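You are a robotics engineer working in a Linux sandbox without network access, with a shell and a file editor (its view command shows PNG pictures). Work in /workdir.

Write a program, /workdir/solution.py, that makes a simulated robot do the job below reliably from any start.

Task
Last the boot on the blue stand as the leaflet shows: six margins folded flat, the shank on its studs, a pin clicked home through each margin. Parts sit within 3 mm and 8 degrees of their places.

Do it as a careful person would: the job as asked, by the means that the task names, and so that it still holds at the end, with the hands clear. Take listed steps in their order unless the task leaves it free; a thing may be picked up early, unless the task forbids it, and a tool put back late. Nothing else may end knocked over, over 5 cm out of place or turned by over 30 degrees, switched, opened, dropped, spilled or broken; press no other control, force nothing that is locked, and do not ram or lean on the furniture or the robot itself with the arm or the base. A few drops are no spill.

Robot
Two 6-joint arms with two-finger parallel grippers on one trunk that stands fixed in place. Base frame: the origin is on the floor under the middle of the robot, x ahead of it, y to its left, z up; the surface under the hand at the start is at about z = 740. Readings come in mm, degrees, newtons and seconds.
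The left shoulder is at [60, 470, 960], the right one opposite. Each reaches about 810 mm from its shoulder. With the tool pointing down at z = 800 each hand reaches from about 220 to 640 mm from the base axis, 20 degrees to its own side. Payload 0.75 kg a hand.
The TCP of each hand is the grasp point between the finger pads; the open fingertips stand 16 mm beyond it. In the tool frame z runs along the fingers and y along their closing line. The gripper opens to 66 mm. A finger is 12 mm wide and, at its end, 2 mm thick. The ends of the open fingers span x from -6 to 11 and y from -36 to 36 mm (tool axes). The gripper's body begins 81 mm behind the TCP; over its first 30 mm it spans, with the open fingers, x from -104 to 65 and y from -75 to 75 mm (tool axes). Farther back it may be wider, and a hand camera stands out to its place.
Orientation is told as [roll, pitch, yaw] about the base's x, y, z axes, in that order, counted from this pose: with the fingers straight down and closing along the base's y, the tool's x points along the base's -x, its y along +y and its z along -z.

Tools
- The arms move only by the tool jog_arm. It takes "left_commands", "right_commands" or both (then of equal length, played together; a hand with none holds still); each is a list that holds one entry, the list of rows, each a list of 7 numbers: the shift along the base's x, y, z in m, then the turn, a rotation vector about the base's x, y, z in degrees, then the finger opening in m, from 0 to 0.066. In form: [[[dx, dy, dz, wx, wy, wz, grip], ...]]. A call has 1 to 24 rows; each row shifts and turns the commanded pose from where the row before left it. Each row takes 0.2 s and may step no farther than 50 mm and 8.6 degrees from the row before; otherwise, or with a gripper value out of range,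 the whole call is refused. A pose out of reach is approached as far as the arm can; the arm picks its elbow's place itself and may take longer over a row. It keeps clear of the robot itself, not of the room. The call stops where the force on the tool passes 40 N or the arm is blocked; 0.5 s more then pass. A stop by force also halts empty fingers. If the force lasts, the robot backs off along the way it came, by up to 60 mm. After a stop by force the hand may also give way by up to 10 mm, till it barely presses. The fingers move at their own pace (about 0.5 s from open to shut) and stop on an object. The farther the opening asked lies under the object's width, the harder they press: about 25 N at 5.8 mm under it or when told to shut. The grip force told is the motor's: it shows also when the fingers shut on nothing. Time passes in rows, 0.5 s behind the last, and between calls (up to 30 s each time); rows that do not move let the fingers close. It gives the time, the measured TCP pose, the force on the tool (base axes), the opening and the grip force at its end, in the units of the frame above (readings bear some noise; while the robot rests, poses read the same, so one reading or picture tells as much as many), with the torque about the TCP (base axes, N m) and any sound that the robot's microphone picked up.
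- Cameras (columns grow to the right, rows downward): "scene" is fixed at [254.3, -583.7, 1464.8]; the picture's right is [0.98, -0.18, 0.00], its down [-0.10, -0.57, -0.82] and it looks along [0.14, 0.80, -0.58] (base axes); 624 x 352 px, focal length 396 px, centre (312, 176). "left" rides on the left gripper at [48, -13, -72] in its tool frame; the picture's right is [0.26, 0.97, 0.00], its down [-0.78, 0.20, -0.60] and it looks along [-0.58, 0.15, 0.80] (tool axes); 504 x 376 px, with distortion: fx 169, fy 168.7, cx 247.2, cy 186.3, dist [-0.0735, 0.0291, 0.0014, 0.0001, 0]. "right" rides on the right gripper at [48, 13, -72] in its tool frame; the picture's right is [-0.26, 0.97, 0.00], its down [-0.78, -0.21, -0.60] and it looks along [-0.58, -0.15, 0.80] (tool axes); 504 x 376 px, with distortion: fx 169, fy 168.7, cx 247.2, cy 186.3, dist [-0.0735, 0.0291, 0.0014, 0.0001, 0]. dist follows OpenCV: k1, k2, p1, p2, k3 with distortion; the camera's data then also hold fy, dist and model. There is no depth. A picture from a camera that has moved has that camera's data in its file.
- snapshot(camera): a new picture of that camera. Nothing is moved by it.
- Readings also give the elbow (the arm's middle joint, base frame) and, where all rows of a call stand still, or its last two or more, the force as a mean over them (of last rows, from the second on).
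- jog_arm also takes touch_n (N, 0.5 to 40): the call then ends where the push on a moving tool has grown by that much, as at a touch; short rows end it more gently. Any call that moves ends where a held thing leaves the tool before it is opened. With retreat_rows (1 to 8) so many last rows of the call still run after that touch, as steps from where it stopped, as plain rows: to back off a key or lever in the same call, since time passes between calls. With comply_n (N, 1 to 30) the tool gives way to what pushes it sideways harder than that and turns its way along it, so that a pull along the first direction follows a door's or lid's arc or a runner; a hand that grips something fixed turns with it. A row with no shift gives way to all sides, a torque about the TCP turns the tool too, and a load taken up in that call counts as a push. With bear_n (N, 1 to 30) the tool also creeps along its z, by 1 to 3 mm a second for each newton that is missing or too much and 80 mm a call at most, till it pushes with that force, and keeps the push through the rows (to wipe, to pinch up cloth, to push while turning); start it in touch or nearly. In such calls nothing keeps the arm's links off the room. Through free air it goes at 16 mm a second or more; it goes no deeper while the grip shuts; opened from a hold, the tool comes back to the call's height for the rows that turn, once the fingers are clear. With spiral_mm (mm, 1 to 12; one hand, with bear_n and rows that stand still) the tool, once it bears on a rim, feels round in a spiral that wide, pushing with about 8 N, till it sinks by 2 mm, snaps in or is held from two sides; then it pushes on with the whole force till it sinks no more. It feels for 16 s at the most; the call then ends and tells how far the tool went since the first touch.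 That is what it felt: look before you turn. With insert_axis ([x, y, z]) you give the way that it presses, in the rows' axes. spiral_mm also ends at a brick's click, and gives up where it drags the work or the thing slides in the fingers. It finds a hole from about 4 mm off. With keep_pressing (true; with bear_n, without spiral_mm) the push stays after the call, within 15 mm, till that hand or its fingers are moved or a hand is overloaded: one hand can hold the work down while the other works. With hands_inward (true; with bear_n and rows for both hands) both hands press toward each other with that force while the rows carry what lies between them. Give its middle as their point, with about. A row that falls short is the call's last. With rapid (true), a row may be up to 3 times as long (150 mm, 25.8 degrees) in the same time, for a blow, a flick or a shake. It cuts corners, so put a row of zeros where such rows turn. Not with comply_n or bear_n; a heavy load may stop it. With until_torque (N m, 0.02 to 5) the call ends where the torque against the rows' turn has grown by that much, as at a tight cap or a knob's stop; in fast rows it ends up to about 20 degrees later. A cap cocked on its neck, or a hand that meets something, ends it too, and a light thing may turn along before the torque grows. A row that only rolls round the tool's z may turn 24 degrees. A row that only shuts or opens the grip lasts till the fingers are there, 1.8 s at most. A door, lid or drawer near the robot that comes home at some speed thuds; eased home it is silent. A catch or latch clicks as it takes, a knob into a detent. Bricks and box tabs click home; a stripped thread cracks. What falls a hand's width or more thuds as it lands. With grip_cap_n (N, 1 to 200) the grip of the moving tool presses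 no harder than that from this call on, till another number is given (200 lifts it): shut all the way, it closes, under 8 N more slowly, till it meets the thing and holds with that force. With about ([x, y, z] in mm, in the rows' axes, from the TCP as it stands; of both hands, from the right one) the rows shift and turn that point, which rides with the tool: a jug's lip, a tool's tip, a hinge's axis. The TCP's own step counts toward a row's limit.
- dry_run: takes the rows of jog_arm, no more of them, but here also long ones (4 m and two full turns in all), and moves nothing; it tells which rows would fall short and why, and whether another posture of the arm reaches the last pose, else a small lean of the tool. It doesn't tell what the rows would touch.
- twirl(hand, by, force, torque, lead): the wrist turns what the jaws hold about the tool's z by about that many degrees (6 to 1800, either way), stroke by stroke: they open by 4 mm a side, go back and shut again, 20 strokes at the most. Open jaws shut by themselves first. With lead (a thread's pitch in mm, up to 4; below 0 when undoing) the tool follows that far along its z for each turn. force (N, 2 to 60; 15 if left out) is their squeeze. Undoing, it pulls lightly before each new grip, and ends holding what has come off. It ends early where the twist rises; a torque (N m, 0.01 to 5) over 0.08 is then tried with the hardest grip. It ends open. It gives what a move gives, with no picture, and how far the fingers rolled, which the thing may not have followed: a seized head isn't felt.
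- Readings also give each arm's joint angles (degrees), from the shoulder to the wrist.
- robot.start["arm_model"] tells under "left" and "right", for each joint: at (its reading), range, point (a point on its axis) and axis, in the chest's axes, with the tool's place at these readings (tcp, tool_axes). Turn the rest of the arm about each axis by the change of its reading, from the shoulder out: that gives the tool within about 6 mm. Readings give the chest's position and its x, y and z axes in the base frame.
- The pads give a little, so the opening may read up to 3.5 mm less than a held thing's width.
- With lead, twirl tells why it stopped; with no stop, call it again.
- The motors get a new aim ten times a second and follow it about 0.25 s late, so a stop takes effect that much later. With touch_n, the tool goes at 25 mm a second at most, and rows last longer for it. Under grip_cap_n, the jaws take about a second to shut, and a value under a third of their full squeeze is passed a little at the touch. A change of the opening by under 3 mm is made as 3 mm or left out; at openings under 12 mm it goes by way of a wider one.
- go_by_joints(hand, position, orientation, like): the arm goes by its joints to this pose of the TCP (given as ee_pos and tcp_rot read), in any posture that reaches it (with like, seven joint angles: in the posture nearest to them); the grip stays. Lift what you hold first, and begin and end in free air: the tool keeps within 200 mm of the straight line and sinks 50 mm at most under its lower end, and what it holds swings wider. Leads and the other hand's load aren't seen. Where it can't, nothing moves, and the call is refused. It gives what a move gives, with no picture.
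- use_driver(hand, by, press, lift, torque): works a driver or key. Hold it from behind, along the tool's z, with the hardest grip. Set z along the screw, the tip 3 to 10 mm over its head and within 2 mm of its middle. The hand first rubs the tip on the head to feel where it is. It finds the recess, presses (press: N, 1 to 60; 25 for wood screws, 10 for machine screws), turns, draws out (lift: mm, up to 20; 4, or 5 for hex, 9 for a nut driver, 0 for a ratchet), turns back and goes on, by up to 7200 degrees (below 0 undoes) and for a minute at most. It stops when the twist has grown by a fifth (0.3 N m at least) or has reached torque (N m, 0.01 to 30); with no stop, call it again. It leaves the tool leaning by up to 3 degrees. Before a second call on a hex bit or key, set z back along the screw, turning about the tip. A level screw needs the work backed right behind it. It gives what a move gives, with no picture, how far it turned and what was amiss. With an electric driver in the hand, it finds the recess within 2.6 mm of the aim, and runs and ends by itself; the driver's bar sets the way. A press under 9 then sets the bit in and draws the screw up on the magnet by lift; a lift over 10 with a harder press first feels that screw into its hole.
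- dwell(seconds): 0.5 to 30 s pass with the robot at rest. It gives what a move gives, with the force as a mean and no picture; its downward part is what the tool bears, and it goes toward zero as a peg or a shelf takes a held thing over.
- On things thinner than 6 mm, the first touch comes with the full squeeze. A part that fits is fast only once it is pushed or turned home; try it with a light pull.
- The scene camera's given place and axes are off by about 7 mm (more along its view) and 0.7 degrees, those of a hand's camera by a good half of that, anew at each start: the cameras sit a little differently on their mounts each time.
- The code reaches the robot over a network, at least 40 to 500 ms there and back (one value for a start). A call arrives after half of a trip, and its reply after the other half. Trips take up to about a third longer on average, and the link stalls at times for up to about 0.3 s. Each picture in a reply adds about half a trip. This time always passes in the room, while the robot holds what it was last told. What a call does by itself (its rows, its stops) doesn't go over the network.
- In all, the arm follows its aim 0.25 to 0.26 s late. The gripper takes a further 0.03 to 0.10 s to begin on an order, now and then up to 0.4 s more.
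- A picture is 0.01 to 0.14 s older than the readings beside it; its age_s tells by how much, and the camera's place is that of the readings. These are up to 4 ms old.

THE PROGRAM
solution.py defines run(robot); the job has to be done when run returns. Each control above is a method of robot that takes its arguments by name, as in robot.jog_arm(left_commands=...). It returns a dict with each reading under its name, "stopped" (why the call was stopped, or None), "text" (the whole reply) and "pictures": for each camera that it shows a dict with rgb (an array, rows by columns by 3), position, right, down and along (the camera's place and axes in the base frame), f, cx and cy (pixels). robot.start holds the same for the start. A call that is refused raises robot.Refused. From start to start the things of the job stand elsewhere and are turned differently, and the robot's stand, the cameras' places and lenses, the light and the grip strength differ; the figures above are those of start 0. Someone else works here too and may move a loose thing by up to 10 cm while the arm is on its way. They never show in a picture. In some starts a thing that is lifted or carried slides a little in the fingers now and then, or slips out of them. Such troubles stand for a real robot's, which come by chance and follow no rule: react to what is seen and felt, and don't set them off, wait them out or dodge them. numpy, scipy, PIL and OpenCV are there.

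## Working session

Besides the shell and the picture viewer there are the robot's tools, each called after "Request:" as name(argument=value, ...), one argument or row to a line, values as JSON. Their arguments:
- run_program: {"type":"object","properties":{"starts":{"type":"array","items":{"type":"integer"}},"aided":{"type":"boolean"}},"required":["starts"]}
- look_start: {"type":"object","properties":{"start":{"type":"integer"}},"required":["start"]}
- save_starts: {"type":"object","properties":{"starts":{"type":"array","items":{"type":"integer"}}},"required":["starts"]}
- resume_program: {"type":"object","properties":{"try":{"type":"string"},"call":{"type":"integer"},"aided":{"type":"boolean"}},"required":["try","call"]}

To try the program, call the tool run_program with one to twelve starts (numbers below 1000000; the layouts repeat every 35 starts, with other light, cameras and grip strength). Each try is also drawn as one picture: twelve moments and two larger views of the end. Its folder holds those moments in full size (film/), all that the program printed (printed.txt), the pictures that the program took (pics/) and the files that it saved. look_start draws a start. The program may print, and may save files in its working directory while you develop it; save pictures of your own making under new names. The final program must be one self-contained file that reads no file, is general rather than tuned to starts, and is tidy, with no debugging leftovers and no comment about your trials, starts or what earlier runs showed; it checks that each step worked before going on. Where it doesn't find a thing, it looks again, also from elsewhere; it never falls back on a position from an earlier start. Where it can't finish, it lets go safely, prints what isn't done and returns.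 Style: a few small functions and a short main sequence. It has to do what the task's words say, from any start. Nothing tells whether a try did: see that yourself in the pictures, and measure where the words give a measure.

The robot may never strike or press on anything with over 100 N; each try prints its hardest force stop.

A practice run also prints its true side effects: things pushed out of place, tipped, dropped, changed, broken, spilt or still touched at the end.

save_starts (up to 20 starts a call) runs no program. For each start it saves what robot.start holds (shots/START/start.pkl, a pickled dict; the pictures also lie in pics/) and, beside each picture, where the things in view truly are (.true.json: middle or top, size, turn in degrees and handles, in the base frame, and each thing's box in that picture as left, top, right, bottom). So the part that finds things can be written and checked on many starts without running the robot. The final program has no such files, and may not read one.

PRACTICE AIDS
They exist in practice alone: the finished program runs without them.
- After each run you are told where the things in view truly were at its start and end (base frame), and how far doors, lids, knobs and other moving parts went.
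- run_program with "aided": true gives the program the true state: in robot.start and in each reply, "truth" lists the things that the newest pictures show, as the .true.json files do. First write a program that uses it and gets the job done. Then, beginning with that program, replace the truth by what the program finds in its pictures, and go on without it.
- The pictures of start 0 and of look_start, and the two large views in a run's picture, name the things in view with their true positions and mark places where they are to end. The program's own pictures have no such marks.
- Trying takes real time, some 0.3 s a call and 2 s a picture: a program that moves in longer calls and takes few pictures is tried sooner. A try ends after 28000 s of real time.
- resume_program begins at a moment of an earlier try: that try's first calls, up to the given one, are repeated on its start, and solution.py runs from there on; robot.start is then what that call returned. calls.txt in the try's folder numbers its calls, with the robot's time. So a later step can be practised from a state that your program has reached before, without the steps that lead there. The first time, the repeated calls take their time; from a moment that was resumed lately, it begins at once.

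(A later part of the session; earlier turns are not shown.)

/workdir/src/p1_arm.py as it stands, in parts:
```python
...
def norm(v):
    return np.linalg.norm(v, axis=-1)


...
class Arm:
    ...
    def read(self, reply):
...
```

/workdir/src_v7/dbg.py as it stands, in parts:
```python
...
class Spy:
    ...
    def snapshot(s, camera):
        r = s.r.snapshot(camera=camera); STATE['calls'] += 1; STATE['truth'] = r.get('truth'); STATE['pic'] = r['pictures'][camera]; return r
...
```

```bash
cd /workdir && sed -n 1290,1641p solution.py
```

```text
    """Grip the shank by one end, so aslant that it will hang from the outstretched hand. Gives the pose of that grip."""
    arm, shank, distance = room.right, locate_shank(room, room.shank), room.obstacles()
    tools = [grip_pose(SHANK, shank, half, -42).moved(39 * rz(half) @ shank.axes[:, 0] - 3 * UP) for half in (0, 180)]
    _, tool = cheapest(((strain(arm, tool.moved(6 * UP), distance, 26), tool) for tool in tools),
                       'the shank cannot serve as a rake')
    if not take(arm, room, SHANK, shank, tool):
        raise Trouble('the right hand gets no grip on the end of the shank')
    return shank * arm.held.inverse()


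def stroke_options(room, pin, end):
    """Cost, the tool pose that has the rake's end on the table behind a pin, and the pull from there."""
    arm, distance, floor = room.right, room.obstacles(but=pin), np.r_[pin[:2], TABLE + 2]

    def outcome(pull):
        track = np.linspace(floor, floor + pull, 6)[:, None] + level_grid(ORIGIN, (18, 18), 6.).reshape(-1, 3)
        crowded = np.mean(distance(track.reshape(-1, 3)).reshape(6, -1) < 1.9, 1)
        return 150 * crowded.mean() + 60 * crowded[-1] + max(0, beyond_reach(room, pin + pull)) / 4 + norm(pull) / 100
    for way in (-rz(angle)[:, 0] for angle in range(20, 111, 5)):
        pull = min((way * length for length in range(40, 111, 10)), key=outcome)
        worth = outcome(pull)
        for aside, tilt, behind in product(range(-30, 31, 10), (60, 64, 68, 72), (24, 18, 14, 11, 8)):
            tool = placed(end, floor - behind * way, attitude(bearing(-way) + aside, tilt))
            cost = strain(arm, tool, distance, 12) + strain(arm, tool.moved(pull + behind * way), distance, 12) / 2
            cost += (aside / 12) ** 2 + ((tilt - 60) / 6) ** 2 + ((24 - behind) / 4) ** 2
            yield cost + worth, tool, pull + behind * way


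def rake(room, pin):
    """Draw a pin nearer with three strokes side by side, as far as there is room and the rake stays firm in the grip."""
    arm, distance = room.right, room.obstacles(but=pin)
    end = max(arm.held(SHANK.ends), key=lambda point: point[2])
    _, tool, pull = cheapest(stroke_options(room, pin, end), 'the rake does not reach the pin')
    travel(arm, room, tool.moved(HOVER + pull / 3))
    for aside in (0, 12, -12):
        start = tool.moved(aside * np.cross(UP, unit(pull)))
        clear = distance(np.linspace(start(end), tool(end) + pull, 12)).min() > 1.9
        if aside == 0 or clear and joints_for(arm.shoulder, start) is not None:
            arm.glide(start.moved(22 * UP))
            arm.settle(start.moved(22 * UP), end, 1.)
            arm.glide(start.moved(2 * UP), step=3, touching=True)
            sunk = TABLE - arm.touch(end, 3.)
            arm.relax()
            arm.glide(tool.moved(pull - min(sunk, 6) * UP), step=3, touching=True)
            arm.rise(22)
            check_hold(arm)
            if sunk > 6:
                return


def put_back(room, grip):
    """Set the held part down where it was taken."""
    arm = room.right
    travel(arm, room, grip.moved(HOVER))
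    arm.glide(grip.moved(8 * UP))
    arm.settle(grip.moved(8 * UP))
    arm.glide(grip.moved(UP), step=3, touching=True)
    let_go(arm)


def gather(room):
    """Lay the far pins nearer, while the shank is still free to rake in those that no hand gets.
    A block that leaves no room within reach behind it is first drawn a little nearer."""
    while room.gatherings < 12 and far_pins(room):
        room.gatherings += 1
        pin = locate_pin(room, far_pins(room)[0])
        cost, arm, tool, _ = min(grip_options(room, PIN, pin), key=lambda option: option[0], default=[np.inf] * 4)
        if cost < 30:
            if take(arm, room, PIN, pin, tool):
                lay_down(arm, room)
            continue
        if room.block and not room.block_home and beyond_reach(room, room.block([0, 30, 0])) > -35:
            room.block_home = room.block
            shift_block(room, -30)
        else:
            grip = take_rake(room)
            rake(room, pin.at)
            put_back(room, grip)
        look_round(room)


def return_block(room):
    """Push the block back to the place that it was drawn from."""
    for _ in range(3):
        look_round(room)
        way = room.block.inverse()(room.block_home.at)[1]
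        if way < 12:
            return
        shift_block(room, way)
    raise Trouble('the block is not back in its place')


# ---------------------------------------------------------------- the steps of the job

# Where each margin is folded: on its hinge and beside its eyelet, in which a fingertip would catch.
HINGES = np.array([[-39.4, -43, 2], [-34.6, 10, 2], [-31.8, 43, 2], [38.6, -43, 2], [35, 10, 2], [32.4, 43, 2]])


def shut_fingers_over(room, places):
    """Bring the left hand's shut fingers over the first of these places. Gives tool axes that suit them all."""
    arm, distance = room.left, room.obstacles(but=places[-1])
    _, axes = cheapest(((sum(strain(arm, placed(TIP, at + 28 * UP, attitude(heading, tilt)), distance, 0) for at in places)
                         + ((tilt - 12) / 12) ** 2 + (heading / 60) ** 2, attitude(heading, tilt))
                        for heading, tilt in product(range(-90, 46, 15), range(5, 36, 10))),
                       'the left hand does not reach the sole')
    over = placed(TIP, places[0] + 28 * UP, axes)
    if arm.opening == 0 and norm(arm.tool.at - over.at) < 130 and norm(rotvec(arm.tool.axes @ axes.T)) < 20:
        arm.glide(over, step=15)
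    else:
        travel(arm, room, over)
        arm.grip(0)
    arm.settle(over, within=1.5)
    return axes


def fold(room, k):
    """Sweep a margin over with the shut fingers and press it down. True if it then lies low."""
    arm, inward = room.left, np.array([-np.sign(HINGES[k, 0]), 0, 0])
    outside, over, down = (room.boot(HINGES[k] + ahead * inward + height * UP)
                           for ahead, height in ((-15, 10), (6, 10), (12, 5)))
    axes = shut_fingers_over(room, [outside, down])
    tip = corner(arm.tool)
    arm.glide(placed(TIP, outside, axes), step=4)
    arm.glide(placed(TIP, over, axes), step=4, touching=True)
    arm.glide(placed(tip, down, axes), step=4, touching=True)
    arm.touch(tip)
    arm.press(-14 * UP, tip)
    height = arm.tool(tip)[2] - SOLE
    arm.rise(36)
    return height < 5


def covered(room, view, k):
    """Whether a margin covers the white insole to both sides of its hole."""
    grey = view.colours(room.boot(np.array([[DOTS[k] + [0, y, 2] for y in (-12, -8, 8, 12)],
                                            [[x, y, 0] for x in (-8, 8) for y in (-88, -80)]]))).mean(2)
    return np.median(grey[0]) < 0.6 * np.median(grey[1])


def fold_side(room, margins):
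    for _ in range(3):
        low = [fold(room, k) for k in margins]
        view = look(room.left, room, room.boot([0, -10, 0]), 150, held_like(-80, 10), 15)
        margins = [k for k, flat in zip(margins, low) if not (flat and covered(room, view, k))]
        if not margins:
            return
    raise Trouble('a margin will not lie flat')


def seek(room, clear, sinks):
    """Carry the held part to its berth and set it down from this height, at the likeliest spot left, till it sinks."""
    arm = room.left
    _, berth = easiest_berth(room, arm.kind, arm.held)
    home, drift = berth(arm.held.at), np.zeros(3)
    spots = level_grid(ORIGIN, (10, 5), 0.5).reshape(-1, 3)
    odds = (1 + norm(spots / [3.5, 2, 1]) ** 2) ** -2.5
    spots = spots @ rz(bearing(berth.axes[:, 1]) - 90).T
    travel(arm, room, berth.moved((clear + 20) * UP))
    for count in range(20):
        if count % 4 == 0:
            look_at_hold(arm)
        point = arm.held(arm.kind.ends[1] * (arm.kind is PIN))
        hole = placed(arm.held.at, home, berth.axes)(point)
        spot = spots[((norm(spots[:, None] - spots) < 1.6) @ odds).argmax()]
        over = placed(point, hole + spot - drift + (clear + 2) * UP, berth.axes)
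        arm.glide(over.moved(UP), step=4)
        arm.settle(over, point, 0.7)
        if norm(arm.tool(point) - over(point)) > 5:
            raise Trouble('the %s is held up over its place' % arm.kind.name)
        arm.glide(placed(point, over(point) - 5 * UP, arm.tool.axes), step=2, touching=True)
        if sinks(arm, point, hole[2]):
            return
        landed = (arm.tool(point) - hole) * [1, 1, 0]
        odds, drift = odds * (1 - 0.9 * np.exp(-(norm(spots - landed) / 1.8) ** 4)), drift + (landed - spot).clip(-2, 2) / 2
        arm.rise(7)
        check_hold(arm)
    raise Trouble('the %s does not go in' % arm.kind.name)


def shank_sinks(arm, point, seat):
    return arm.touch(point, 5.) - seat < 3.3


def pin_sinks(arm, point, home):
    """Push harder and harder while the pin's point is deeper than it could be beside the hole.
    A slide in the grip is allowed for."""
    start, clicks = arm.tool(point), arm.clicks
    for force in range(6, 28, 3):
        arm.press(-force * UP, point)
        if arm.clicks > clicks:
            arm.press(-min(force, 21) * UP, point)
            return True
        if force in (12, 27):
            arm.relax()
            look_at_hold(arm)
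        at = arm.tool(arm.held(PIN.ends[1]))
        if at[2] - home > (9.8 if force < 12 else 6.3) or norm((at - start)[:2]) > 4.5:
            return False
    return True


def press_on(room, at, force):
    """Press with the shut fingers on something whose top is at this place, till it clicks or bears that force.
    Gives whether it has clicked, and how far it went down."""
    arm = room.left
    axes, clicks = shut_fingers_over(room, [at]), arm.clicks
    arm.glide(placed(TIP, at + 7 * UP, axes))
    arm.settle(placed(TIP, at + 7 * UP, axes))
    arm.touch(TIP)
    for push in range(10, force + 1, 3):
        arm.press(-push * UP, TIP)
        if arm.clicks > clicks or arm.stopped:
            break
    sunk = at[2] - arm.tool(TIP)[2]
    arm.rise()
    return arm.clicks > clicks, sunk


def stud_shows(view, at):
    """Whether the brass of a stud stands out from the steel round this place."""
    patches = (view.colours(level_grid(at, half, 0.5)) for half in ((1.5, 1.5), (5, 7)))
    stud, ground = ((patch[..., :2].mean(2) - patch[..., 2]) / (patch.mean(2) + 30) for patch in patches)
    return stud.max() - np.median(ground) > 0.1


def set_shank(room):
    fetch(room, SHANK, locate_shank(room, room.shank))
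    seek(room, 7, shank_sinks)
    let_go(room.left, 7)
    press_on(room, room.boot(SEAT + 3 * UP), 10)
    views = list(boot_views(room))
    seat = Pose(room.boot(SEAT), room.boot.axes @ rz(-90))
    score, seen = best_shank(views, seat, (8, 8), 0.5, range(8), range(-6, 7, 2))
    studded = all(any(stud_shows(view, room.boot(stud + 2 * UP)) for view in views) for stud in DOTS[7:])
    if score < 1 or norm(seen.at - seat.at) > 4 or not studded:
        raise Trouble('the shank is not on its studs')
    room.seated = True


def next_pin(room):
    """The pose of the pin to go for. One left on the sole comes first; those on the block, which may shift, come last."""
    def rank(pin):
        return pin[2] < SOLE, sum(norm(pin - tried) < 15 for tried in room.tried), pin[2] > TRAY - 1, pin[0]
    if not room.pins:
        raise Trouble('no more pins are to be seen')
    at = min(room.pins, key=rank)
    room.tried.append(at)
    return locate_pin(room, at)


def stands_over(pin, home):
    return upright(pin) and norm((pin.at - home)[:2]) < 5 and abs(pin.at[2] - home[2]) < 9


def push_in(room, pin):
    """Fetch a pin and push it into the next hole. True if it has clicked."""
    fetch(room, PIN, pin)
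    clicks = room.left.clicks
    seek(room, 11.5, pin_sinks)
    let_go(room.left)
    return room.left.clicks > clicks


def press_home(room, home):
    """Press on a pin that stands in its hole, till it clicks or bears the whole push as low as a pin that is home."""
    room.pins.append(home + 3 * UP)
    if not stands_over(locate_pin(room, room.pins[-1]), home):
        raise Trouble('the pin does not stand in its hole')
    clicked, sunk = press_on(room, home + 14 * UP, 31)
    if not (clicked or 2.5 < sunk < 8):
        raise Trouble('the pin has not clicked')
    room.pins = [pin for pin in room.pins if norm(pin - home) > 14]


def set_pin(room):
    hole, pin = next_hole(room), next_pin(room)
    home = room.boot(DOTS[hole] + HOME * UP)
    if stands_over(pin, home) or not push_in(room, pin):
        press_home(room, home)
    room.pinned.append(hole)


def inspect(room):
    """Look at the finished work, and press again on a pin that stands high."""
    seen = triangulate(list(boot_views(room)))
    for hole in room.pinned:
        home = room.boot(DOTS[hole] + HOME * UP)
        pin = min(seen, key=lambda at: norm(at - home), default=ORIGIN)
        if norm(pin - home) > 12:
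            print('the pin in hole %d has clicked, but the last look does not show it' % (hole + 1))
        elif pin[2] - home[2] > 2.5:
            press_on(room, home + 12 * UP, 22)


def prepare(room):
    survey(room, calibrate(room))


def free_hands(room):
    """Lay down whatever is held and take the hands away."""
    for arm in room.arms:
        arm.relax()
        if joints_for(arm.shoulder, arm.tool.moved(HOVER)) is not None:
            arm.glide(arm.tool.moved(HOVER))
    for arm in room.arms:
        if arm.held:
            lay_down(arm, room)
        park(arm, room)


def persist(step, room, *details, attempts=8):
    """Do a step; when it goes wrong, free the hands, look round and begin it again."""
    for attempt in range(1, attempts + 1):
        try:
            if attempt > 1:
                room.rounds += 1
                free_hands(room)
                if room.shank:
                    look_round(room)
            return step(room, *details)
        except Trouble as trouble:
            print('%s, attempt %d: %s' % (step.__name__, attempt, trouble))
            if attempt == attempts:
                raise


def left_to_do(room):
    steps_left = {'folding the margins': not room.folded, 'the shank': not room.seated,
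                  '%d of the pins' % (6 - len(room.pinned)): len(room.pinned) < 6, 'putting the block back': room.block_home}
    return [step for step, left in steps_left.items() if left]


def run(robot):
    room = Room(robot)
    try:
        persist(prepare, room, attempts=3)
        persist(fold_side, room, [0, 1, 2])
        persist(fold_side, room, [3, 4, 5])
        room.folded = True
        persist(gather, room, attempts=13)
        persist(set_shank, room)
        for _ in range(6):
            persist(set_pin, room)
        inspect(room)
        if room.block_home:
            persist(return_block, room, attempts=2)
    except Exception as trouble:
        print('Stopped: %s. Not done: %s.' % (trouble, ', '.join(left_to_do(room)) or 'the last check'))
    try:
        persist(free_hands, room, attempts=3)
    except (Trouble, robot.Refused) as trouble:
        print('The hands are not parked, as %s.' % trouble)
```

```bash
cd /workdir && for s in 041_start1028 041_start1031 041_start1034; do echo "== $s"; ls runs/$s/pics | grep png | tail -14 | tr '\n' ' '; echo; ls runs/$s/film | tr '\n' ' '; echo; done; cat dev/sh.py; cat src/t2.py | head -120
```

```text
== 041_start1028
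807_right.png 810_right.png 812_right.png 837_left.png 840_left.png 843_left.png 857_left.png 868_left.png 875_left.png 881_left.png 883_left.png 904_left.png 906_left.png 908_left.png 
00_0s.png 01_50s.png 02_102s.png 03_176s.png 04_273s.png 05_396s.png 06_605s.png 07_786s.png 08_973s.png 09_1202s.png 10_1410s.png 11_1673s.png 
== 041_start1031
879_left.png 897_left.png 905_left.png 915_right.png 917_right.png 920_right.png 948_left.png 951_left.png 954_left.png 967_left.png 980_left.png 989_left.png 991_left.png 993_left.png 
00_0s.png 01_53s.png 02_92s.png 03_158s.png 04_247s.png 05_383s.png 06_534s.png 07_734s.png 08_909s.png 09_1123s.png 10_1313s.png 11_1564s.png 
== 041_start1034
891_right.png 893_right.png 916_left.png 919_left.png 922_left.png 937_left.png 947_left.png 956_left.png 959_left.png 961_left.png 978_left.png 982_left.png 985_left.png 995_left.png 
00_0s.png 01_53s.png 02_115s.png 03_162s.png 04_264s.png 05_409s.png 06_638s.png 07_830s.png 08_1030s.png 09_1202s.png 10_1489s.png 11_1831s.png 
from off import *
L,arms,V=load(sys.argv[1])
sheet([tag(V[int(k)]) for k in sys.argv[2:]],3 if len(sys.argv)>6 else 2,scale=1 if len(sys.argv)>6 else 1.4)
def traced(name, show):
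    f = globals()[name]
    @functools.wraps(f)
    def g(*a, **k):
        try: r = f(*a, **k)
        except Trouble as e:
            if not hasattr(e, 'told'): note('  TROUBLE in', name, e)
            e.told = 1; raise
        t = show(r, *a, **k)
        if t is not None: note(name, t)
        return r
    globals()[name] = g; return g
def ps(p): return '%s y%.0f e%.0f' % (p.at.round(1), bearing(p.axes[:, 0]), np.arcsin(np.clip(p.axes[2, 0], -1, 1)) / RAD)
def truth(word, at):
    T = [t for t in STATE['truth'] or [] if word in t['name']]
    if not T: return ''
    t = min(T, key=lambda t: norm(t['centre'] - at)); return 'TRUE %s y%s t%s' % (t['centre'], t['yaw'], t['tilt'])
def att(t): return 'h%.0f t%.0f' % (bearing(np.cross(t.axes[:, 1], UP)), np.arcsin(np.clip(-t.axes[2, 0], -1, 1)) / RAD)
def vk(): return 'v%d' % (len(LOG['views']) - 1)
traced('calibrate', lambda r, room: '%s %s boot %s' % (room.left.error, room.right.error, ps(room.boot)))
traced('survey', lambda r, room, views: '%s shank %s block %s pins %s' % (vk(), ps(room.shank), room.block and ps(room.block), np.array(room.pins).round().tolist()))
traced('fold', lambda r, room, k: None if r else '%d NOT LOW' % k)
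traced('covered', lambda r, room, v, k: None if r else '%d NOT COVERED' % k)
traced('fold_side', lambda r, room, m: '%s %s' % (vk(), [t['now'] for t in STATE['truth'] or [] if 'now' in t]))
traced('fit_pin', lambda r, blobs, at: None if r[1] < 0.7 else 'miss %.2f %s' % (r[1], ps(r[0])))
_bs = best_shank
def best_shank(views, *a, **k):
    r = _bs(views, *a, **k); note('  best_shank', len(views), '%.2f' % r[0], ps(r[1])); return r
_sh = shaft
def shaft(v, p): r = _sh(v, p); STATE.setdefault('sh', []).append(round(float(r), 2)); return r
def pop(k): return STATE.pop(k, None)
traced('locate_pin', lambda r, room, at: '%s %s shaft %s %s' % (vk(), ps(r), pop('sh'), truth('lasting pin', r.at)))
traced('locate_shank', lambda r, room, s: '%s %s %s' % (vk(), ps(r), truth('shank', r.at)))
traced('spot_pin', lambda r, v, p, ax: '%s by %s %s' % (vk(), ((r.at - p.at) @ p.axes).round(1), '' if not v.arm.held else 'at %s %s' % (r(np.array([6., 0, 0])).round(1), truth('lasting pin', r.at))))
traced('spot_shank', lambda r, v, p, ax: '%s by %s' % (vk(), ((r.at - p.at) @ p.axes).round(1)))
PIN = PIN._replace(spot=spot_pin); SHANK = SHANK._replace(spot=spot_shank, locate=locate_shank)
traced('take', lambda r, arm, room, kind, part, tool: 'NOT HELD %s %s' % (arm.side, att(tool)) if not r else '%s %s w%.1f held %s a%.0f %s' % (arm.side, att(tool), arm.width, arm.held.at.round(1), lean(arm.held), truth(kind.name.replace('pin', 'lasting pin'), arm.tool.at)))
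traced('lay_down', lambda r, arm, room: '%s %s %s' % (arm.side, att(arm.tool), ps(r)))
traced('cheapest', lambda r, o, t: None if r[0] < 12 else 'cost %.1f (%s)' % (r[0], t))
traced('press_on', lambda r, room, at, f: str(r) + ' '.join('%d:%.1f' % (f, y - at[2]) for f, y in pop('pr') or []))
traced('stud_shows', lambda r, v, at: 'v%d %s' % (v.k, r))
traced('shank_sinks', lambda r, arm, p, z: '%s %.1f at %s' % (r, arm.tool(p)[2] - z, (arm.tool(p) - ROOM[0].boot(SEAT))[:2].round(1)))
_press, _touch = Arm.press, Arm.touch
def press(s, force, point, ahead=0.5): _press(s, force, point, ahead); STATE.setdefault('pr', []).append((round(float(-force[2])), s.tool(point)[2]))
def touch(s, point, force=6.):
    pop('pr'); r = _touch(s, point, force); note('  touch', s.side, [round(float(z), 1) for _, z in pop('pr')]); return r
Arm.press, Arm.touch = press, touch
_ps = pin_sinks
def pin_sinks(arm, p, z):
    pop('pr'); h = ROOM[0].boot(DOTS[next_hole(ROOM[0])]); a = arm.tool(p) - h; r = _ps(arm, p, z); note('  depth', round(float(arm.tool(arm.held(PIN.ends[1]))[2] - z), 1))
    note('pin_sinks', r, att(arm.tool), 'from', a[:2].round(1), 'to', (arm.tool(p) - h)[:2].round(1), ' '.join('%d:%.1f' % (f, y - z) for f, y in pop('pr'))); return r
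traced('rake', lambda r, room, pin: str(pin.round()))
for n in ('set_pin', 'gather', 'set_shank', 'look_round', 'free_hands'): traced(n, lambda *a, **k: None)
ROOM = []
_room = Room.__init__
def room_init(s, robot): _room(s, robot); ROOM.append(s)
Room.__init__ = room_init
_tri = triangulate
def triangulate(views):
    r = _tri(views)
    if len(ROOM[0].pinned) == 6: note('final', np.array([ROOM[0].boot.inverse()(p) for p in r if p[2] > 900]).round(1).tolist())
    return r
_run = run
def main(robot):
    _run(robot); room = ROOM[0]; LOG['boot'] = tuple(room.boot)
    note('DONE' if len(room.pinned) == 6 else 'NOT DONE')
run = guard(main)
traced('hold_block', lambda r, arm, room, pin: '%s %s lever %.2f at %s F %s' % (arm.side, att(arm.tool), leverage(room, arm.tool(TIP), pin), arm.tool(TIP).round(1), STATE['force']))
traced('pull_out', lambda r, arm, room, pin: '%s open %.0f %s' % (ps(r), arm.opening, ' '.join('%d:%.1f' % (-f, y - pin.at[2]) for f, y in pop('pr') or [])))
traced('shift_block', lambda r, room, way: '%s tip %s' % (att(room.right.tool), room.right.tool(TIP).round(1)))
```

```bash
cd /workdir && mkdir -p v && python3 - <<'E'
import cv2,glob,numpy as np,re
rows=[]
for s in ('041_start1028','041_start1031','041_start1034'):
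    fs=sorted(glob.glob(f'runs/{s}/pics/*_left.png'),key=lambda f:int(re.findall(r'(\d+)_left',f)[0]))
    print(s,len(fs),fs[-5:])
    sel=fs[-3:] if s!='041_start1034' else fs[-3:]
    row=[]
    for f in sel:
        im=cv2.imread(f)[40:220,140:380]
        im=cv2.resize(im,None,fx=2.2,fy=2.2,interpolation=cv2.INTER_CUBIC)
        cv2.putText(im,s[-4:]+' '+f.split('/')[-1],(5,18),0,0.6,(0,255,255),2)
        row.append(im)
    rows.append(np.hstack(row))
cv2.imwrite('v/a.png',np.vstack(rows))
E
tail -30 runs/041_start1034/calls.txt | tr '\n' ';'; ls runs/041_start1034/pics | grep png | sort -n | tail -8
```

```text
041_start1028 96 ['runs/041_start1028/pics/881_left.png', 'runs/041_start1028/pics/883_left.png', 'runs/041_start1028/pics/904_left.png', 'runs/041_start1028/pics/906_left.png', 'runs/041_start1028/pics/908_left.png']
041_start1031 133 ['runs/041_start1031/pics/967_left.png', 'runs/041_start1031/pics/980_left.png', 'runs/041_start1031/pics/989_left.png', 'runs/041_start1031/pics/991_left.png', 'runs/041_start1031/pics/993_left.png']
041_start1034 118 ['runs/041_start1034/pics/1064_left.png', 'runs/041_start1034/pics/1066_left.png', 'runs/041_start1034/pics/1068_left.png', 'runs/041_start1034/pics/1070_left.png', 'runs/041_start1034/pics/1072_left.png']
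993 1779.3 s snapshot;994 1782.4 s jog_arm;995 1782.5 s snapshot;996 1786.0 s jog_arm;997 1786.0 s snapshot;998 1789.4 s jog_arm;999 1789.5 s snapshot;1000 1792.1 s jog_arm;1001 1792.1 s snapshot;1002 1795.5 s jog_arm;1003 1795.6 s snapshot;1004 1799.8 s jog_arm;1005 1799.9 s snapshot;1006 1802.1 s jog_arm;1007 1802.1 s snapshot;1008 1807.6 s jog_arm;1009 1808.3 s jog_arm;1010 1811.9 s jog_arm;1011 1811.9 s snapshot;1012 1815.0 s jog_arm;1013 1815.0 s snapshot;1014 1817.4 s jog_arm;1015 1817.5 s snapshot;1016 1820.3 s jog_arm;1017 1820.4 s snapshot;1018 1822.2 s jog_arm;1019 1823.9 s jog_arm;1020 1824.9 s jog_arm;1021 1826.6 s jog_arm;1022 1831.2 s jog_arm;1066_left.png
1068_left.png
1070_left.png
1072_left.png
1076_right.png
1078_right.png
1080_right.png
1082_right.png
```

View /workdir/v/a.png

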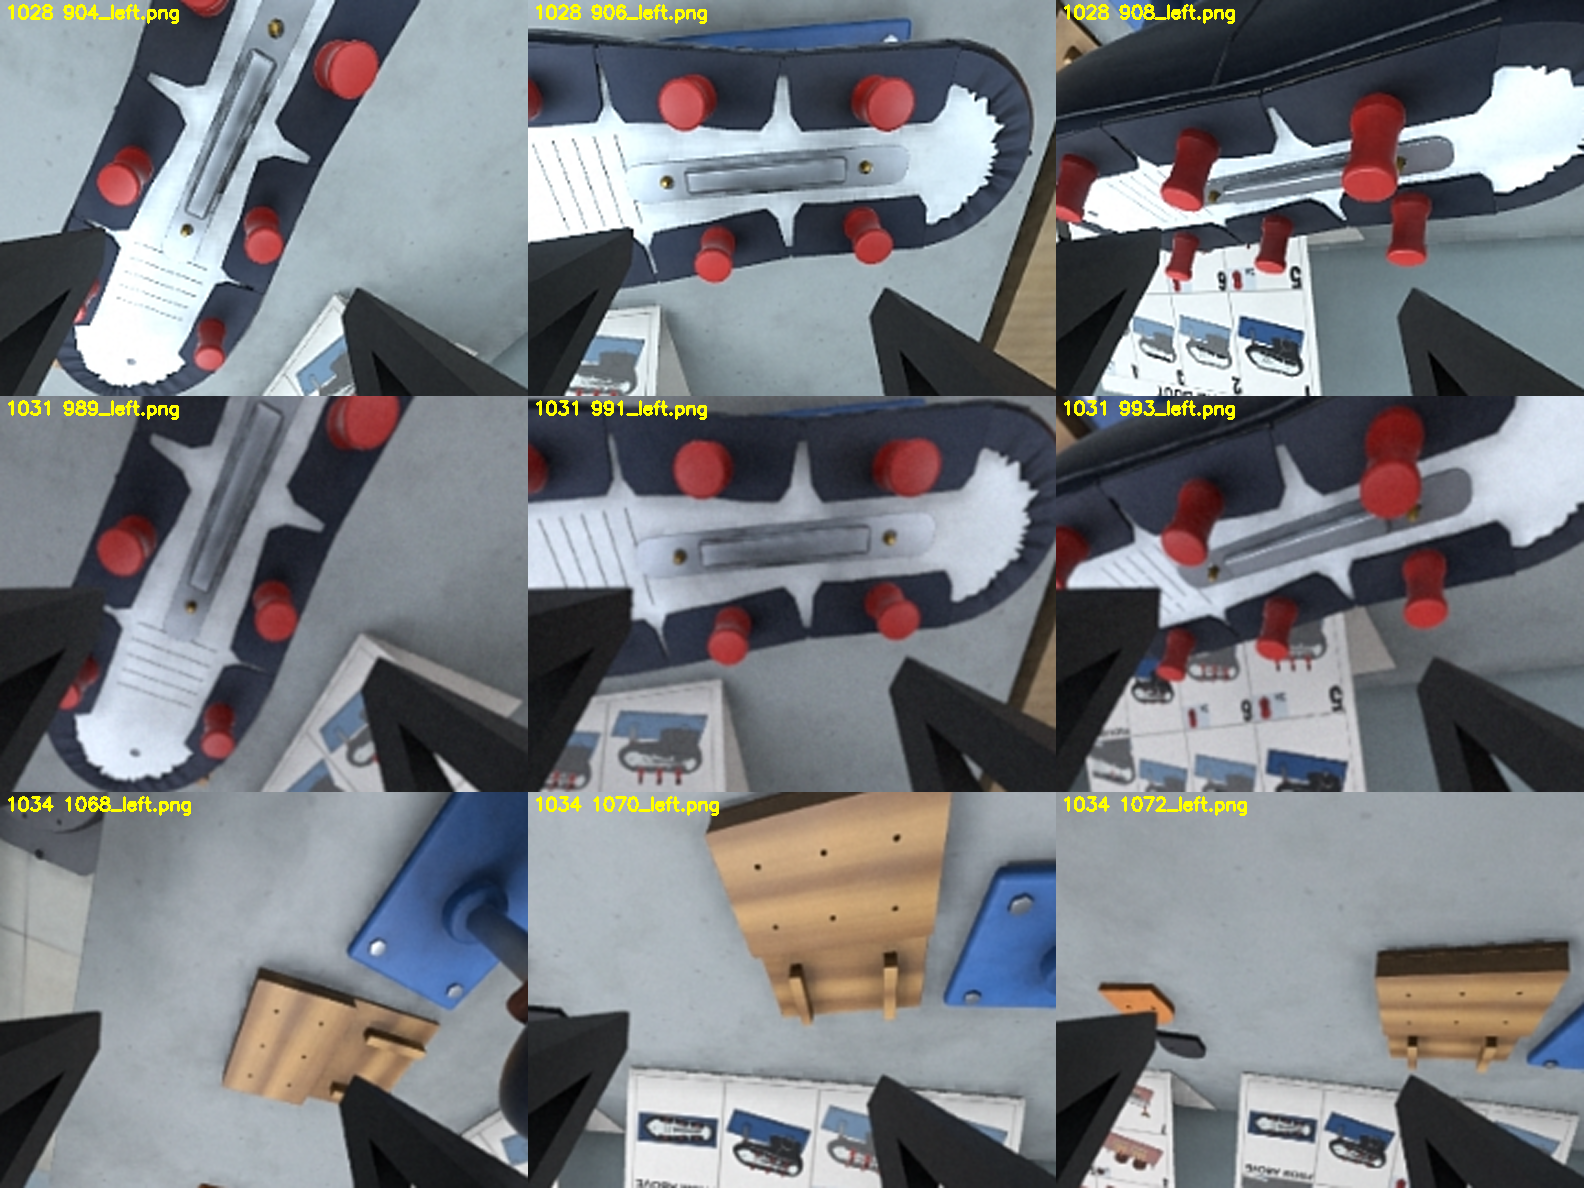

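```bash
cd /workdir && python3 - <<'E'
import cv2,glob,numpy as np,re
def sheet(s,ks,name):
    ims=[]
    for k in ks:
        f=glob.glob(f'runs/{s}/pics/{k:03d}_*.png')[0]
        im=cv2.imread(f)
        cv2.putText(im,s[-4:]+' '+f.split('/')[-1],(5,18),0,0.6,(0,255,255),2)
        ims.append(im)
    while len(ims)%3: ims.append(ims[0]*0)
    cv2.imwrite(name,np.vstack([np.hstack(ims[i:i+3]) for i in range(0,len(ims),3)]))
sheet('041_start1028',[837,840,843,857,868,875,881,883,904],'v/a.png')
E
tail -75 runs/041_start1028/calls.txt | tr '\n' ';'; echo; grep -h "press_on" runs/03[5-9]*/printed.txt | grep -v "10:[-0-9.]*$" | cut -c1-170 | tail -50
```

```text
776 1528.2 s snapshot;777 1534.4 s jog_arm;778 1537.7 s jog_arm;779 1538.2 s snapshot;780 1545.1 s jog_arm;781 1548.4 s jog_arm;782 1548.8 s snapshot;783 1550.8 s jog_arm;784 1552.0 s jog_arm;785 1553.4 s jog_arm;786 1554.7 s jog_arm;787 1556.2 s jog_arm;788 1557.8 s jog_arm;789 1559.3 s jog_arm;790 1560.8 s jog_arm;791 1562.6 s jog_arm;792 1564.4 s jog_arm;793 1570.6 s jog_arm;794 1574.0 s jog_arm;795 1574.5 s snapshot;796 1577.1 s jog_arm;797 1578.3 s jog_arm;798 1579.7 s jog_arm;799 1580.9 s jog_arm;800 1582.1 s jog_arm;801 1583.6 s jog_arm;802 1585.2 s jog_arm;803 1586.8 s jog_arm;804 1588.5 s jog_arm;805 1589.8 s jog_arm;806 1590.3 s snapshot;807 1592.2 s jog_arm;808 1593.8 s jog_arm;809 1595.5 s jog_arm;810 1597.1 s jog_arm;811 1598.7 s jog_arm;812 1600.1 s jog_arm;813 1600.6 s snapshot;814 1602.2 s jog_arm;815 1604.0 s jog_arm;816 1605.7 s jog_arm;817 1611.7 s jog_arm;818 1613.4 s jog_arm;819 1613.9 s snapshot;820 1617.3 s jog_arm;821 1617.8 s snapshot;822 1620.8 s jog_arm;823 1622.8 s jog_arm;824 1624.0 s jog_arm;825 1625.8 s jog_arm;826 1626.9 s jog_arm;827 1628.1 s jog_arm;828 1629.7 s jog_arm;829 1631.2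 s jog_arm;830 1632.8 s jog_arm;831 1634.4 s jog_arm;832 1636.0 s jog_arm;833 1637.5 s jog_arm;834 1639.1 s jog_arm;835 1640.7 s jog_arm;836 1642.4 s jog_arm;837 1644.1 s jog_arm;838 1645.6 s jog_arm;839 1647.1 s jog_arm;840 1652.1 s jog_arm;841 1652.6 s snapshot;842 1657.0 s jog_arm;843 1657.4 s snapshot;844 1661.3 s jog_arm;845 1661.7 s snapshot;846 1663.4 s jog_arm;847 1665.6 s jog_arm;848 1666.9 s jog_arm;849 1669.1 s jog_arm;850 1672.7 s jog_arm;
[597 1094s] press_on (False, np.float64(0.7723243719701713))10:1.4 13:1.2 16:0.8 19:0.0 22:-0.5 25:-1.2 28:-2.4 31:-0.8
[658 1203s] press_on (False, np.float64(1.2491027176445186))10:0.9 13:0.5 16:0.1 19:-1.2 22:-2.0 25:-2.7 28:-1.2
[719 1313s] press_on (True, np.float64(2.938139540087491))10:0.8 13:0.3 16:-0.0 19:-2.7 22:-3.3 25:-2.9
[368 751s] press_on (True, np.float64(3.470491251993394))10:-0.0 13:-3.5
[1037 1884s] press_on (False, np.float64(23.69481947678014))10:-4.7 13:-4.9 16:-23.7 19:-23.9 22:-24.1 25:-24.2 28:-23.7
```

View /workdir/v/a.png

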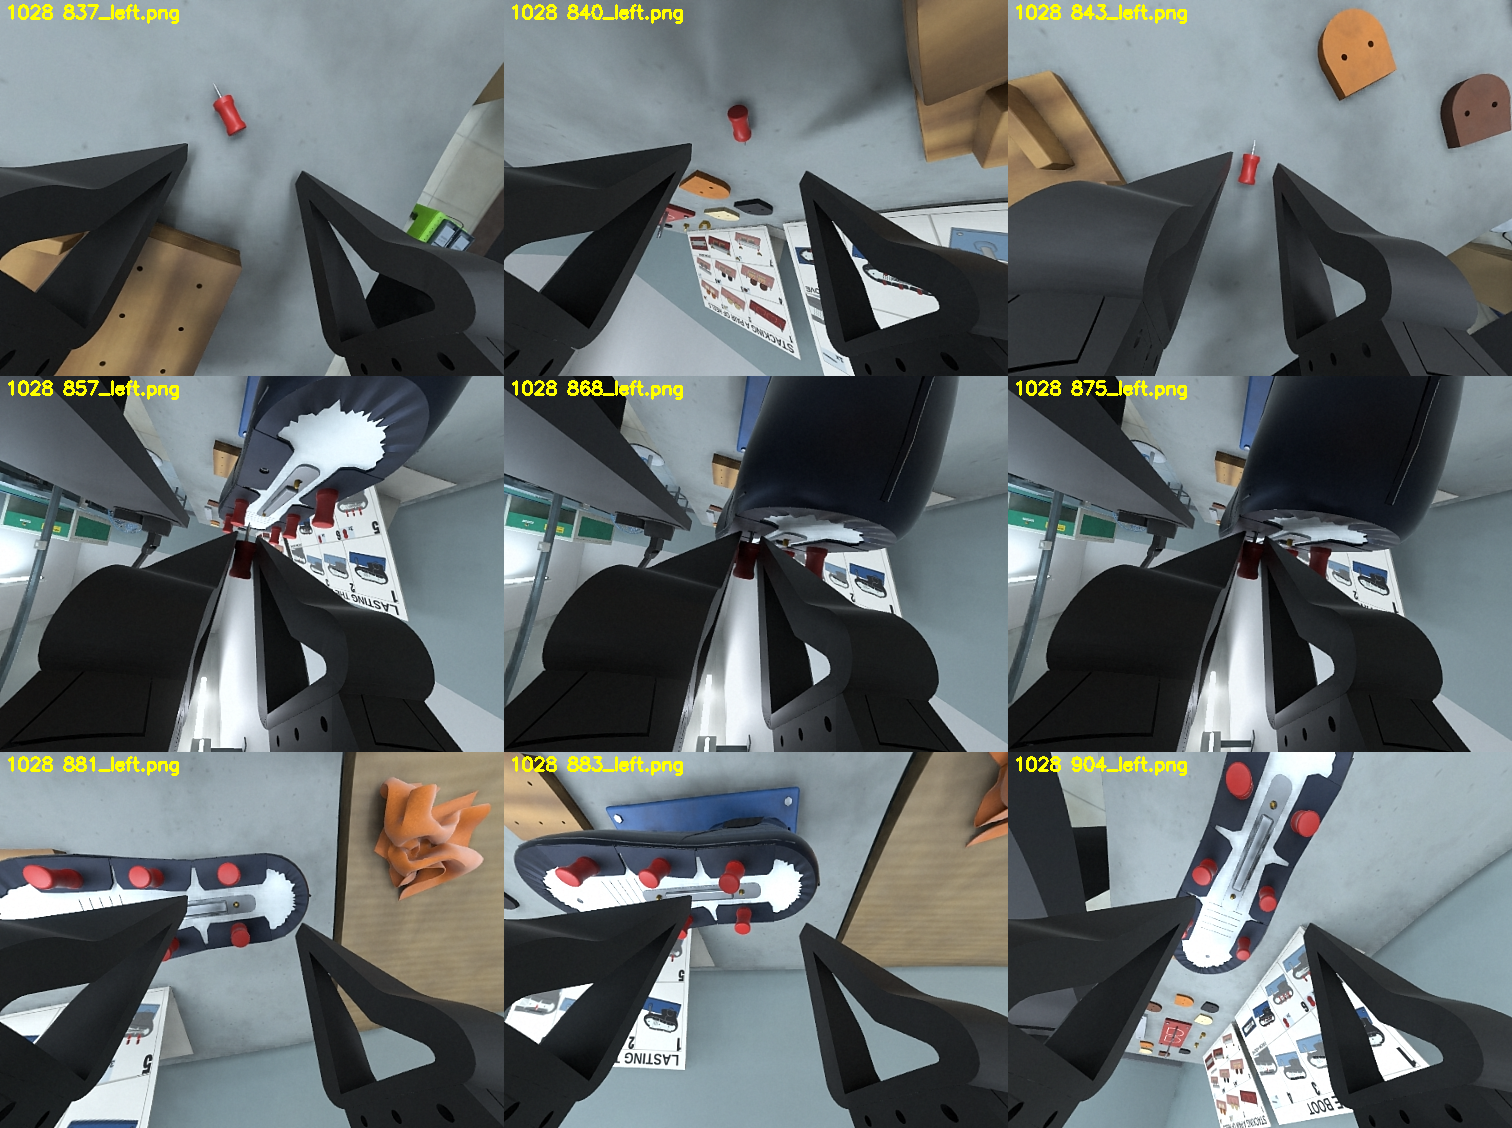

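```bash
cd /workdir && cp solution.py final_v1.py && cat > solution.py <<'E'
def run(robot):
    print(robot.start['text'][:1500])
    r = robot.snapshot(camera='scene')
    for t in r.get('truth') or []:
        if 'lasting pin' in t['name']:
            print(t)
E
sed -n 1,80p src/dbg.py
```

```text
# ---- development harness (not part of the final program)
import pickle, time, signal, traceback, functools
np.set_printoptions(precision=2, suppress=True, linewidth=190)
LOG = dict(views=[], moves=[], notes=[], start=None)
STATE = dict(truth=None, clock=0., calls=0, t0=time.time(), arms={})
def note(*a): print('[%d %.0fs]' % (STATE['calls'], STATE['clock']), *a)
class Spy:
    def __init__(s, robot): s.r = robot; s.start = robot.start; s.Refused = robot.Refused
    def jog_arm(s, **kw):
        r = s.r.jog_arm(**kw); STATE['calls'] += 1; STATE['clock'] = r['clock']; side = list(kw)[0].split('_')[0]
        extra = [k for k in r['text'].split('\n') if k.split(':')[0].split('_')[0].split(' ')[0] not in ('clock', 'left', 'right', 'chest', 'stops') or 'short' in k]
        if extra: note('TEXT', str(extra)[:260])
        STATE['force'] = r[side + '_wrist_force']; STATE['reply'] = r
        return r
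    def snapshot(s, camera):
        r = s.r.snapshot(camera=camera); STATE['calls'] += 1; STATE['truth'] = r.get('truth'); STATE['pic'] = r['pictures'][camera]; return r
_read, _snap, _init = Arm.read, Arm.snap, Arm.__init__
def init(s, robot, side): _init(s, robot, side); STATE['arms'][side] = s
def read(s, r):
    _read(s, r)
    if hasattr(s, 'aim'): LOG['moves'].append(dict(side=s.side, call=STATE['calls'], aim=s.aim.copy(), raw=s.raw.copy(), error=s.error.copy(), force=np.array(r[s.side + '_wrist_force']), torque=np.array(r[s.side + '_wrist_torque']), width=s.width, opening=s.opening, way=s.way.copy()))
def snap(s):
    v = _snap(s); import sys; v.k = len(LOG['views']); f = sys._getframe(1)
    pic = dict(STATE['pic']); pic['rgb'] = cv2.imencode('.png', np.ascontiguousarray(pic['rgb']))[1]
    LOG['views'].append(dict(side=s.side, call=STATE['calls'], raw=s.raw.copy(), error=s.error.copy(), mount=tuple(s.mount), pic=pic, truth=STATE['truth'], width=s.width, by=f.f_code.co_name + '<' + f.f_back.f_code.co_name))
    return v
Arm.read, Arm.snap, Arm.__init__ = read, snap, init
def guard(main):
    def run(robot):
        def bang(*a): raise KeyboardInterrupt('watchdog')
        signal.signal(signal.SIGALRM, bang); signal.alarm(3000)
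        LOG['start'] = robot.start.get('truth')
        try: main(Spy(robot))
        except BaseException: print(traceback.format_exc())
        note('END real %.0f s, cpu %.0f s, %d pictures' % (time.time() - STATE['t0'], time.process_time(), len(LOG['views'])))
        LOG['errors'] = {k: a.error for k, a in STATE['arms'].items()}
        pickle.dump(LOG, open('log.pkl', 'wb')); print(' ' * 1900)
    return run
```

Request:
resume_program(
  try="041_start1028",
  call=837,
  aided=true,
)

```text
start 1028: the program ran to its end; ended at 1645 s after 1 calls; force stops 0; side effects: lasting pin4 is still touched; picture: runs/042_start1028/film.png
truly, at the start (base frame, mm): steel shank middle [443.0, 30.0, 762.0], turned -90.0 degrees; red lasting pin middle [265.0, 95.0, 746.0], turned 114.0 degrees; red lasting pin middle [281.0, 214.0, 746.0], turned 103.0 degrees; red lasting pin middle [302.0, 140.0, 746.0], turned -18.0 degrees; red lasting pin middle [363.0, -125.0, 746.0], turned 73.0 degrees; red lasting pin middle [487.0, -93.0, 746.0], turned 105.0 degrees; red lasting pin middle [536.0, 67.0, 746.0], turned 6.0 degrees; near ball margin middle [374.0, 221.0, 926.0], turned to 77.9 degrees (shut 0.0, open 80.0); near waist margin middle [380.0, 274.0, 926.0], turned to 75.9 degrees (shut 0.0, open 80.0); near heel margin middle [384.0, 327.0, 926.0], turned to 77.1 degrees (shut 0.0, open 80.0); far ball margin middle [450.0, 221.0, 926.0], turned to 76.6 degrees (shut 0.0, open 80.0); far waist margin middle [446.0, 274.0, 926.0], turned to 74.1 degrees (shut 0.0, open 80.0); far heel margin middle [442.0, 327.0, 926.0], turned to 74.5 degrees (shut 0.0, open 80.0); pin block middle [398.0, 30.0, 750.0], turned -90.0 degrees; orange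 heel lift middle [410.0, -220.0, 744.0], turned -88.0 degrees; brown heel lift middle [319.0, -310.0, 744.0], turned -100.0 degrees
truly, at the end (base frame, mm): steel shank middle [414.0, 294.0, 919.0], turned 90.0 degrees; red lasting pin middle [440.0, 221.0, 923.0], turned 99.0 degrees; red lasting pin middle [437.0, 274.0, 923.0], turned 85.0 degrees; red lasting pin middle [433.0, 327.0, 923.0], turned 100.0 degrees; red lasting pin middle [389.0, 274.0, 923.0], turned 83.0 degrees; red lasting pin middle [393.0, 329.0, 925.0], turned 95.0 degrees; near heel margin middle [391.0, 327.0, 917.0], turned to -0.0 degrees (shut 0.0, open 80.0); far heel margin middle [436.0, 327.0, 917.0], turned to -0.0 degrees (shut 0.0, open 80.0); near waist margin middle [387.0, 273.0, 917.0], turned to -0.0 degrees (shut 0.0, open 80.0); far waist margin middle [439.0, 273.0, 917.0], turned to -0.0 degrees (shut 0.0, open 80.0); near ball margin middle [382.0, 221.0, 917.0], turned to -0.0 degrees (shut 0.0, open 80.0); far ball margin middle [443.0, 221.0, 917.0], turned to -0.0 degrees (shut 0.0, open 80.0); press bar middle [288.0, -495.0, 746.0], turned -90.0 degrees; brown heel lift middle [319.0, -310.0, 744.0], turned -100.0 degrees; pin block middle [398.0, 30.0, 750.0], turned -90.0 degrees; orange heel lift middle [319.0, -680.0, 744.0], turned -83.0 degrees
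truly, parts that move: near ball margin turns from 0 (shut) to 80 (open) degrees: 77.9 at the start, -0 to 77.9 on the way, -0 at the end; near waist margin turns from 0 (shut) to 80 (open) degrees: 75.9 at the start, -0 to 75.9 on the way, -0 at the end; near heel margin turns from 0 (shut) to 80 (open) degrees: 77.1 at the start, -0 to 77.1 on the way, -0 at the end; far ball margin turns from 0 (shut) to 80 (open) degrees: 76.6 at the start, -0 to 76.6 on the way, -0 at the end; far waist margin turns from 0 (shut) to 80 (open) degrees: 74.1 at the start, -0 to 74.1 on the way, -0 at the end; far heel margin turns from 0 (shut) to 80 (open) degrees: 74.5 at the start, -0 to 74.5 on the way, -0 at the end
clock: 1644.1
left_ee_pos: [392.2, 341.6, 954.5]
left_tcp_rot: [3.7, -12.7, -5.5]
left_wrist_force: [-0.9, 0.8, 39.7]
left_wrist_torque: [-0.21, -0.01, -0.08]
left_gripper_width: 0.0
left_gripper_force: 18.4
left_joint angles: [25.5, -3.5, 0.0, 115.8, -9.3, 57.4, 24.7]
left_elbow: [97.0, 452.0, 1263.0]
right_ee_pos: [297.1, -469.1, 1057.5]
right_tcp_rot: [-1.2, -1.4, -0.7]
right_wrist_force: [0.5, 0.5, -0.5]
right_wrist_torque: [-0.01, -0.01, -0.01]
right_gripper_width: 25.6
right_gripper_force: 0.1
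right_joint angles: [1.3, -24.0, 0.0, 114.2, -1.2, 88.5, 1.9]
right_elbow: [-8.2, -471.0, 1258.1]
left joints allow a turn about the tool's z of: [200.0, -150.0]
chest position: [-0.4, -0.3, 960.2]
chest axes: [[1.0, 0.0, 0.0006], [0.0, 1.0, 0.0004], [-0.0006, -0.0004, 1.0]]
{'name': 'red lasting pin', 'centre': [440.0, 221.0, 923.0], 'size': [12.0, 12.0, 32.0], 'yaw': 99.0, 'tilt': 0, 'foot_top_z': [907.0, 939.0]}
{'name': 'red lasting pin', 'centre': [437.0, 274.0, 923.0], 'size': [12.0, 12.0, 32.0], 'yaw': 85.0, 'tilt': 0, 'foot_top_z': [907.0, 938.0]}
{'name': 'red lasting pin', 'centre': [433.0, 327.0, 923.0], 'size': [12.0, 12.0, 32.0], 'yaw': 100.0, 'tilt': 2, 'foot_top_z': [907.0, 939.0]}
{'name': 'red lasting pin', 'centre': [389.0, 274.0, 923.0], 'size': [12.0, 12.0, 32.0], 'yaw': 83.0, 'tilt': 3, 'foot_top_z': [907.0, 939.0]}
{'name': 'red lasting pin', 'centre': [393.0, 329.0, 925.0], 'size': [12.0, 12.0, 32.0], 'yaw': 95.0, 'tilt': 13, 'foot_top_z': [908.0, 941.0]}
{'name': 'red lasting pin', 'centre': [384.0, 221.0, 923.0], 'size': [12.0, 12.0, 32.0], 'yaw': 101.0, 'tilt': 1, 'foot_top_z': [907.0, 939.0]}
```

```bash
cd /workdir && python3 - <<'E'
import glob,re,collections
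import numpy as np
H=collections.Counter(); 
for d in sorted(glob.glob('runs/03[4-9]_*')):
    t=open(d+'/printed.txt').read().split('\n')
    heard=[re.findall(r"heard: [^']*",l) for l in t if 'heard' in l]
    for h in heard:
        for x in h: H[x[:60]]+=1
    ns=sum('heard: snap' in l for l in t)
    out=[]
    for l in t:
        m=re.search(r'pin_sinks True (h\S+ t\S+) from \[(.*?)\] to \[(.*?)\] (.*)',l)
        if m:
            a=np.array(m[2].split(),float);b=np.array(m[3].split(),float)
            f=[x.split(':')[0] for x in m[4].split()]
            out.append('%s(%.1f)'%(max(map(int,f)),np.linalg.norm(a-b)))
    print(d[5:],ns,' '.join(out))
print(H)
E
```

```text
034_start106 6 21(0.2) 15(0.5) 15(0.1) 15(0.0) 15(0.3) 18(0.6)
034_start114 6 15(0.7) 21(0.6) 24(0.4) 21(0.7) 21(0.8) 21(0.5)
034_start117 6 21(0.5) 21(0.6) 18(0.6) 18(0.2) 24(0.2) 24(0.8)
034_start132 6 15(0.6) 12(0.5) 15(0.9) 21(0.4) 18(0.4) 18(0.2)
034_start133 5 21(0.8) 18(0.6) 18(1.2) 24(0.7) 15(0.2)
034_start157 4 18(0.5) 18(0.5) 21(0.4) 18(1.5)
034_start159 6 18(0.9) 21(0.7) 21(0.4) 15(1.2) 18(1.0) 15(1.2)
034_start163 6 15(1.1) 18(0.7) 18(0.4) 18(0.7) 15(1.1) 15(0.4)
035_start168 0 
035_start169 0 
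035_start177 0 
035_start192 0 
035_start194 0 
035_start227 0 
035_start238 0 
035_start239 0 
035_start262 0 
035_start273 0 
035_start297 0 
035_start332 0 
036_start158 0 
036_start212 0 
036_start229 0 
036_start264 0 
036_start299 0 
036_start334 0 
036_start367 0 
036_start369 0 
036_start402 0 
036_start437 0 
036_start472 0 
036_start507 0 
037_start193 0 
037_start247 6 21(0.6) 21(0.5) 15(0.3) 18(0.3) 12(0.4) 18(0.5)
037_start344 6 21(0.3) 15(0.2) 21(0.1) 21(0.4) 21(0.6) 18(0.4)
037_start364 6 24(1.0) 18(0.1) 24(1.1) 24(0.4) 27(2.1) 18(1.2)
037_start378 6 21(0.8) 21(0.6) 15(0.3) 15(0.4) 18(0.2) 18(0.6)
037_start379 6 24(0.5) 15(0.9) 15(0.4) 18(0.3) 18(0.7) 15(0.4)
037_start385 6 18(0.2) 18(1.3) 27(0.8) 21(0.4) 21(0.5) 24(1.9)
037_start404 6 15(0.4) 21(0.5) 15(0.8) 12(0.4) 15(0.8) 27(0.7)
037_start439 6 15(0.4) 21(0.6) 18(0.1) 18(1.0) 15(0.3) 15(0.6)
037_start542 6 21(0.5) 12(0.2) 15(0.5) 15(0.3) 27(0.4) 15(0.6)
037_start577 6 15(0.8) 21(1.3) 15(1.0) 24(1.5) 21(1.5) 27(3.6) 27(3.1) 15(0.6)
037_start612 0 
038_start474 6 24(0.6) 12(0.2) 18(0.5) 21(0.5) 24(1.2) 21(1.1)
038_start509 6 15(2.4) 15(0.4) 18(0.2) 21(0.5) 18(0.8) 21(0.3)
038_start613 6 24(0.1) 21(0.3) 21(0.4) 21(0.4) 21(0.5) 18(0.1)
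038_start632 6 15(0.7) 18(0.1) 15(1.5) 15(0.2) 24(0.7) 15(1.0)
038_start639 6 18(1.6) 18(0.8) 21(0.4) 27(1.0) 18(0.6) 27(0.5)
038_start647 6 15(0.8) 24(1.2) 15(0.1) 18(0.7) 18(0.2) 12(0.5)
038_start648 0 
038_start653 6 18(0.9) 18(0.7) 18(0.6) 15(2.0) 12(0.4) 18(0.4)
038_start657 6 18(0.6) 12(0.2) 15(1.1) 21(0.6) 15(0.2) 21(1.2)
038_start659 6 18(0.8) 24(0.8) 15(0.3) 21(0.2) 21(0.6) 21(0.8)
038_start682 6 12(0.3) 18(0.4) 18(1.7) 18(0.7) 18(0.6) 24(0.7)
038_start717 6 18(0.3) 15(0.0) 18(1.0) 18(0.4) 15(1.5) 24(0.3)
039_start700 6 21(0.3) 12(0.3) 15(1.1) 15(0.3) 15(0.4) 24(0.4)
039_start701 6 18(0.8) 15(0.2) 18(1.3) 21(1.0) 24(0.9) 21(1.1)
039_start703 6 15(0.3) 15(0.5) 15(0.4) 18(0.5) 18(0.8) 15(0.9)
039_start704 6 18(0.6) 21(1.5) 18(0.4) 21(0.8) 21(0.8) 21(0.4)
039_start705 6 12(0.4) 21(0.5) 21(0.5) 18(0.2) 21(0.4) 15(0.4)
039_start706 6 21(0.3) 15(0.2) 12(0.2) 15(0.1) 21(0.4) 24(1.5)
039_start707 6 18(0.5) 12(0.5) 15(0.1) 15(0.8) 15(1.1) 15(0.2)
039_start708 6 18(0.3) 18(0.6) 18(0.7) 18(0.3) 18(0.9) 15(0.4)
039_start710 6 18(0.4) 21(0.2) 15(2.1) 15(1.2) 15(0.5) 27(0.3)
039_start711 6 21(0.3) 27(0.2) 15(1.0) 15(0.5) 18(0.7) 24(0.9)
039_start712 6 15(1.0) 18(0.9) 18(0.7) 15(1.9) 21(0.7) 18(0.4)
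039_start713 6 9(0.3) 15(0.3) 21(0.2) 18(0.0) 18(0.3) 18(0.4)
Counter({'heard: snap': 243, 'heard: thud': 1})
```

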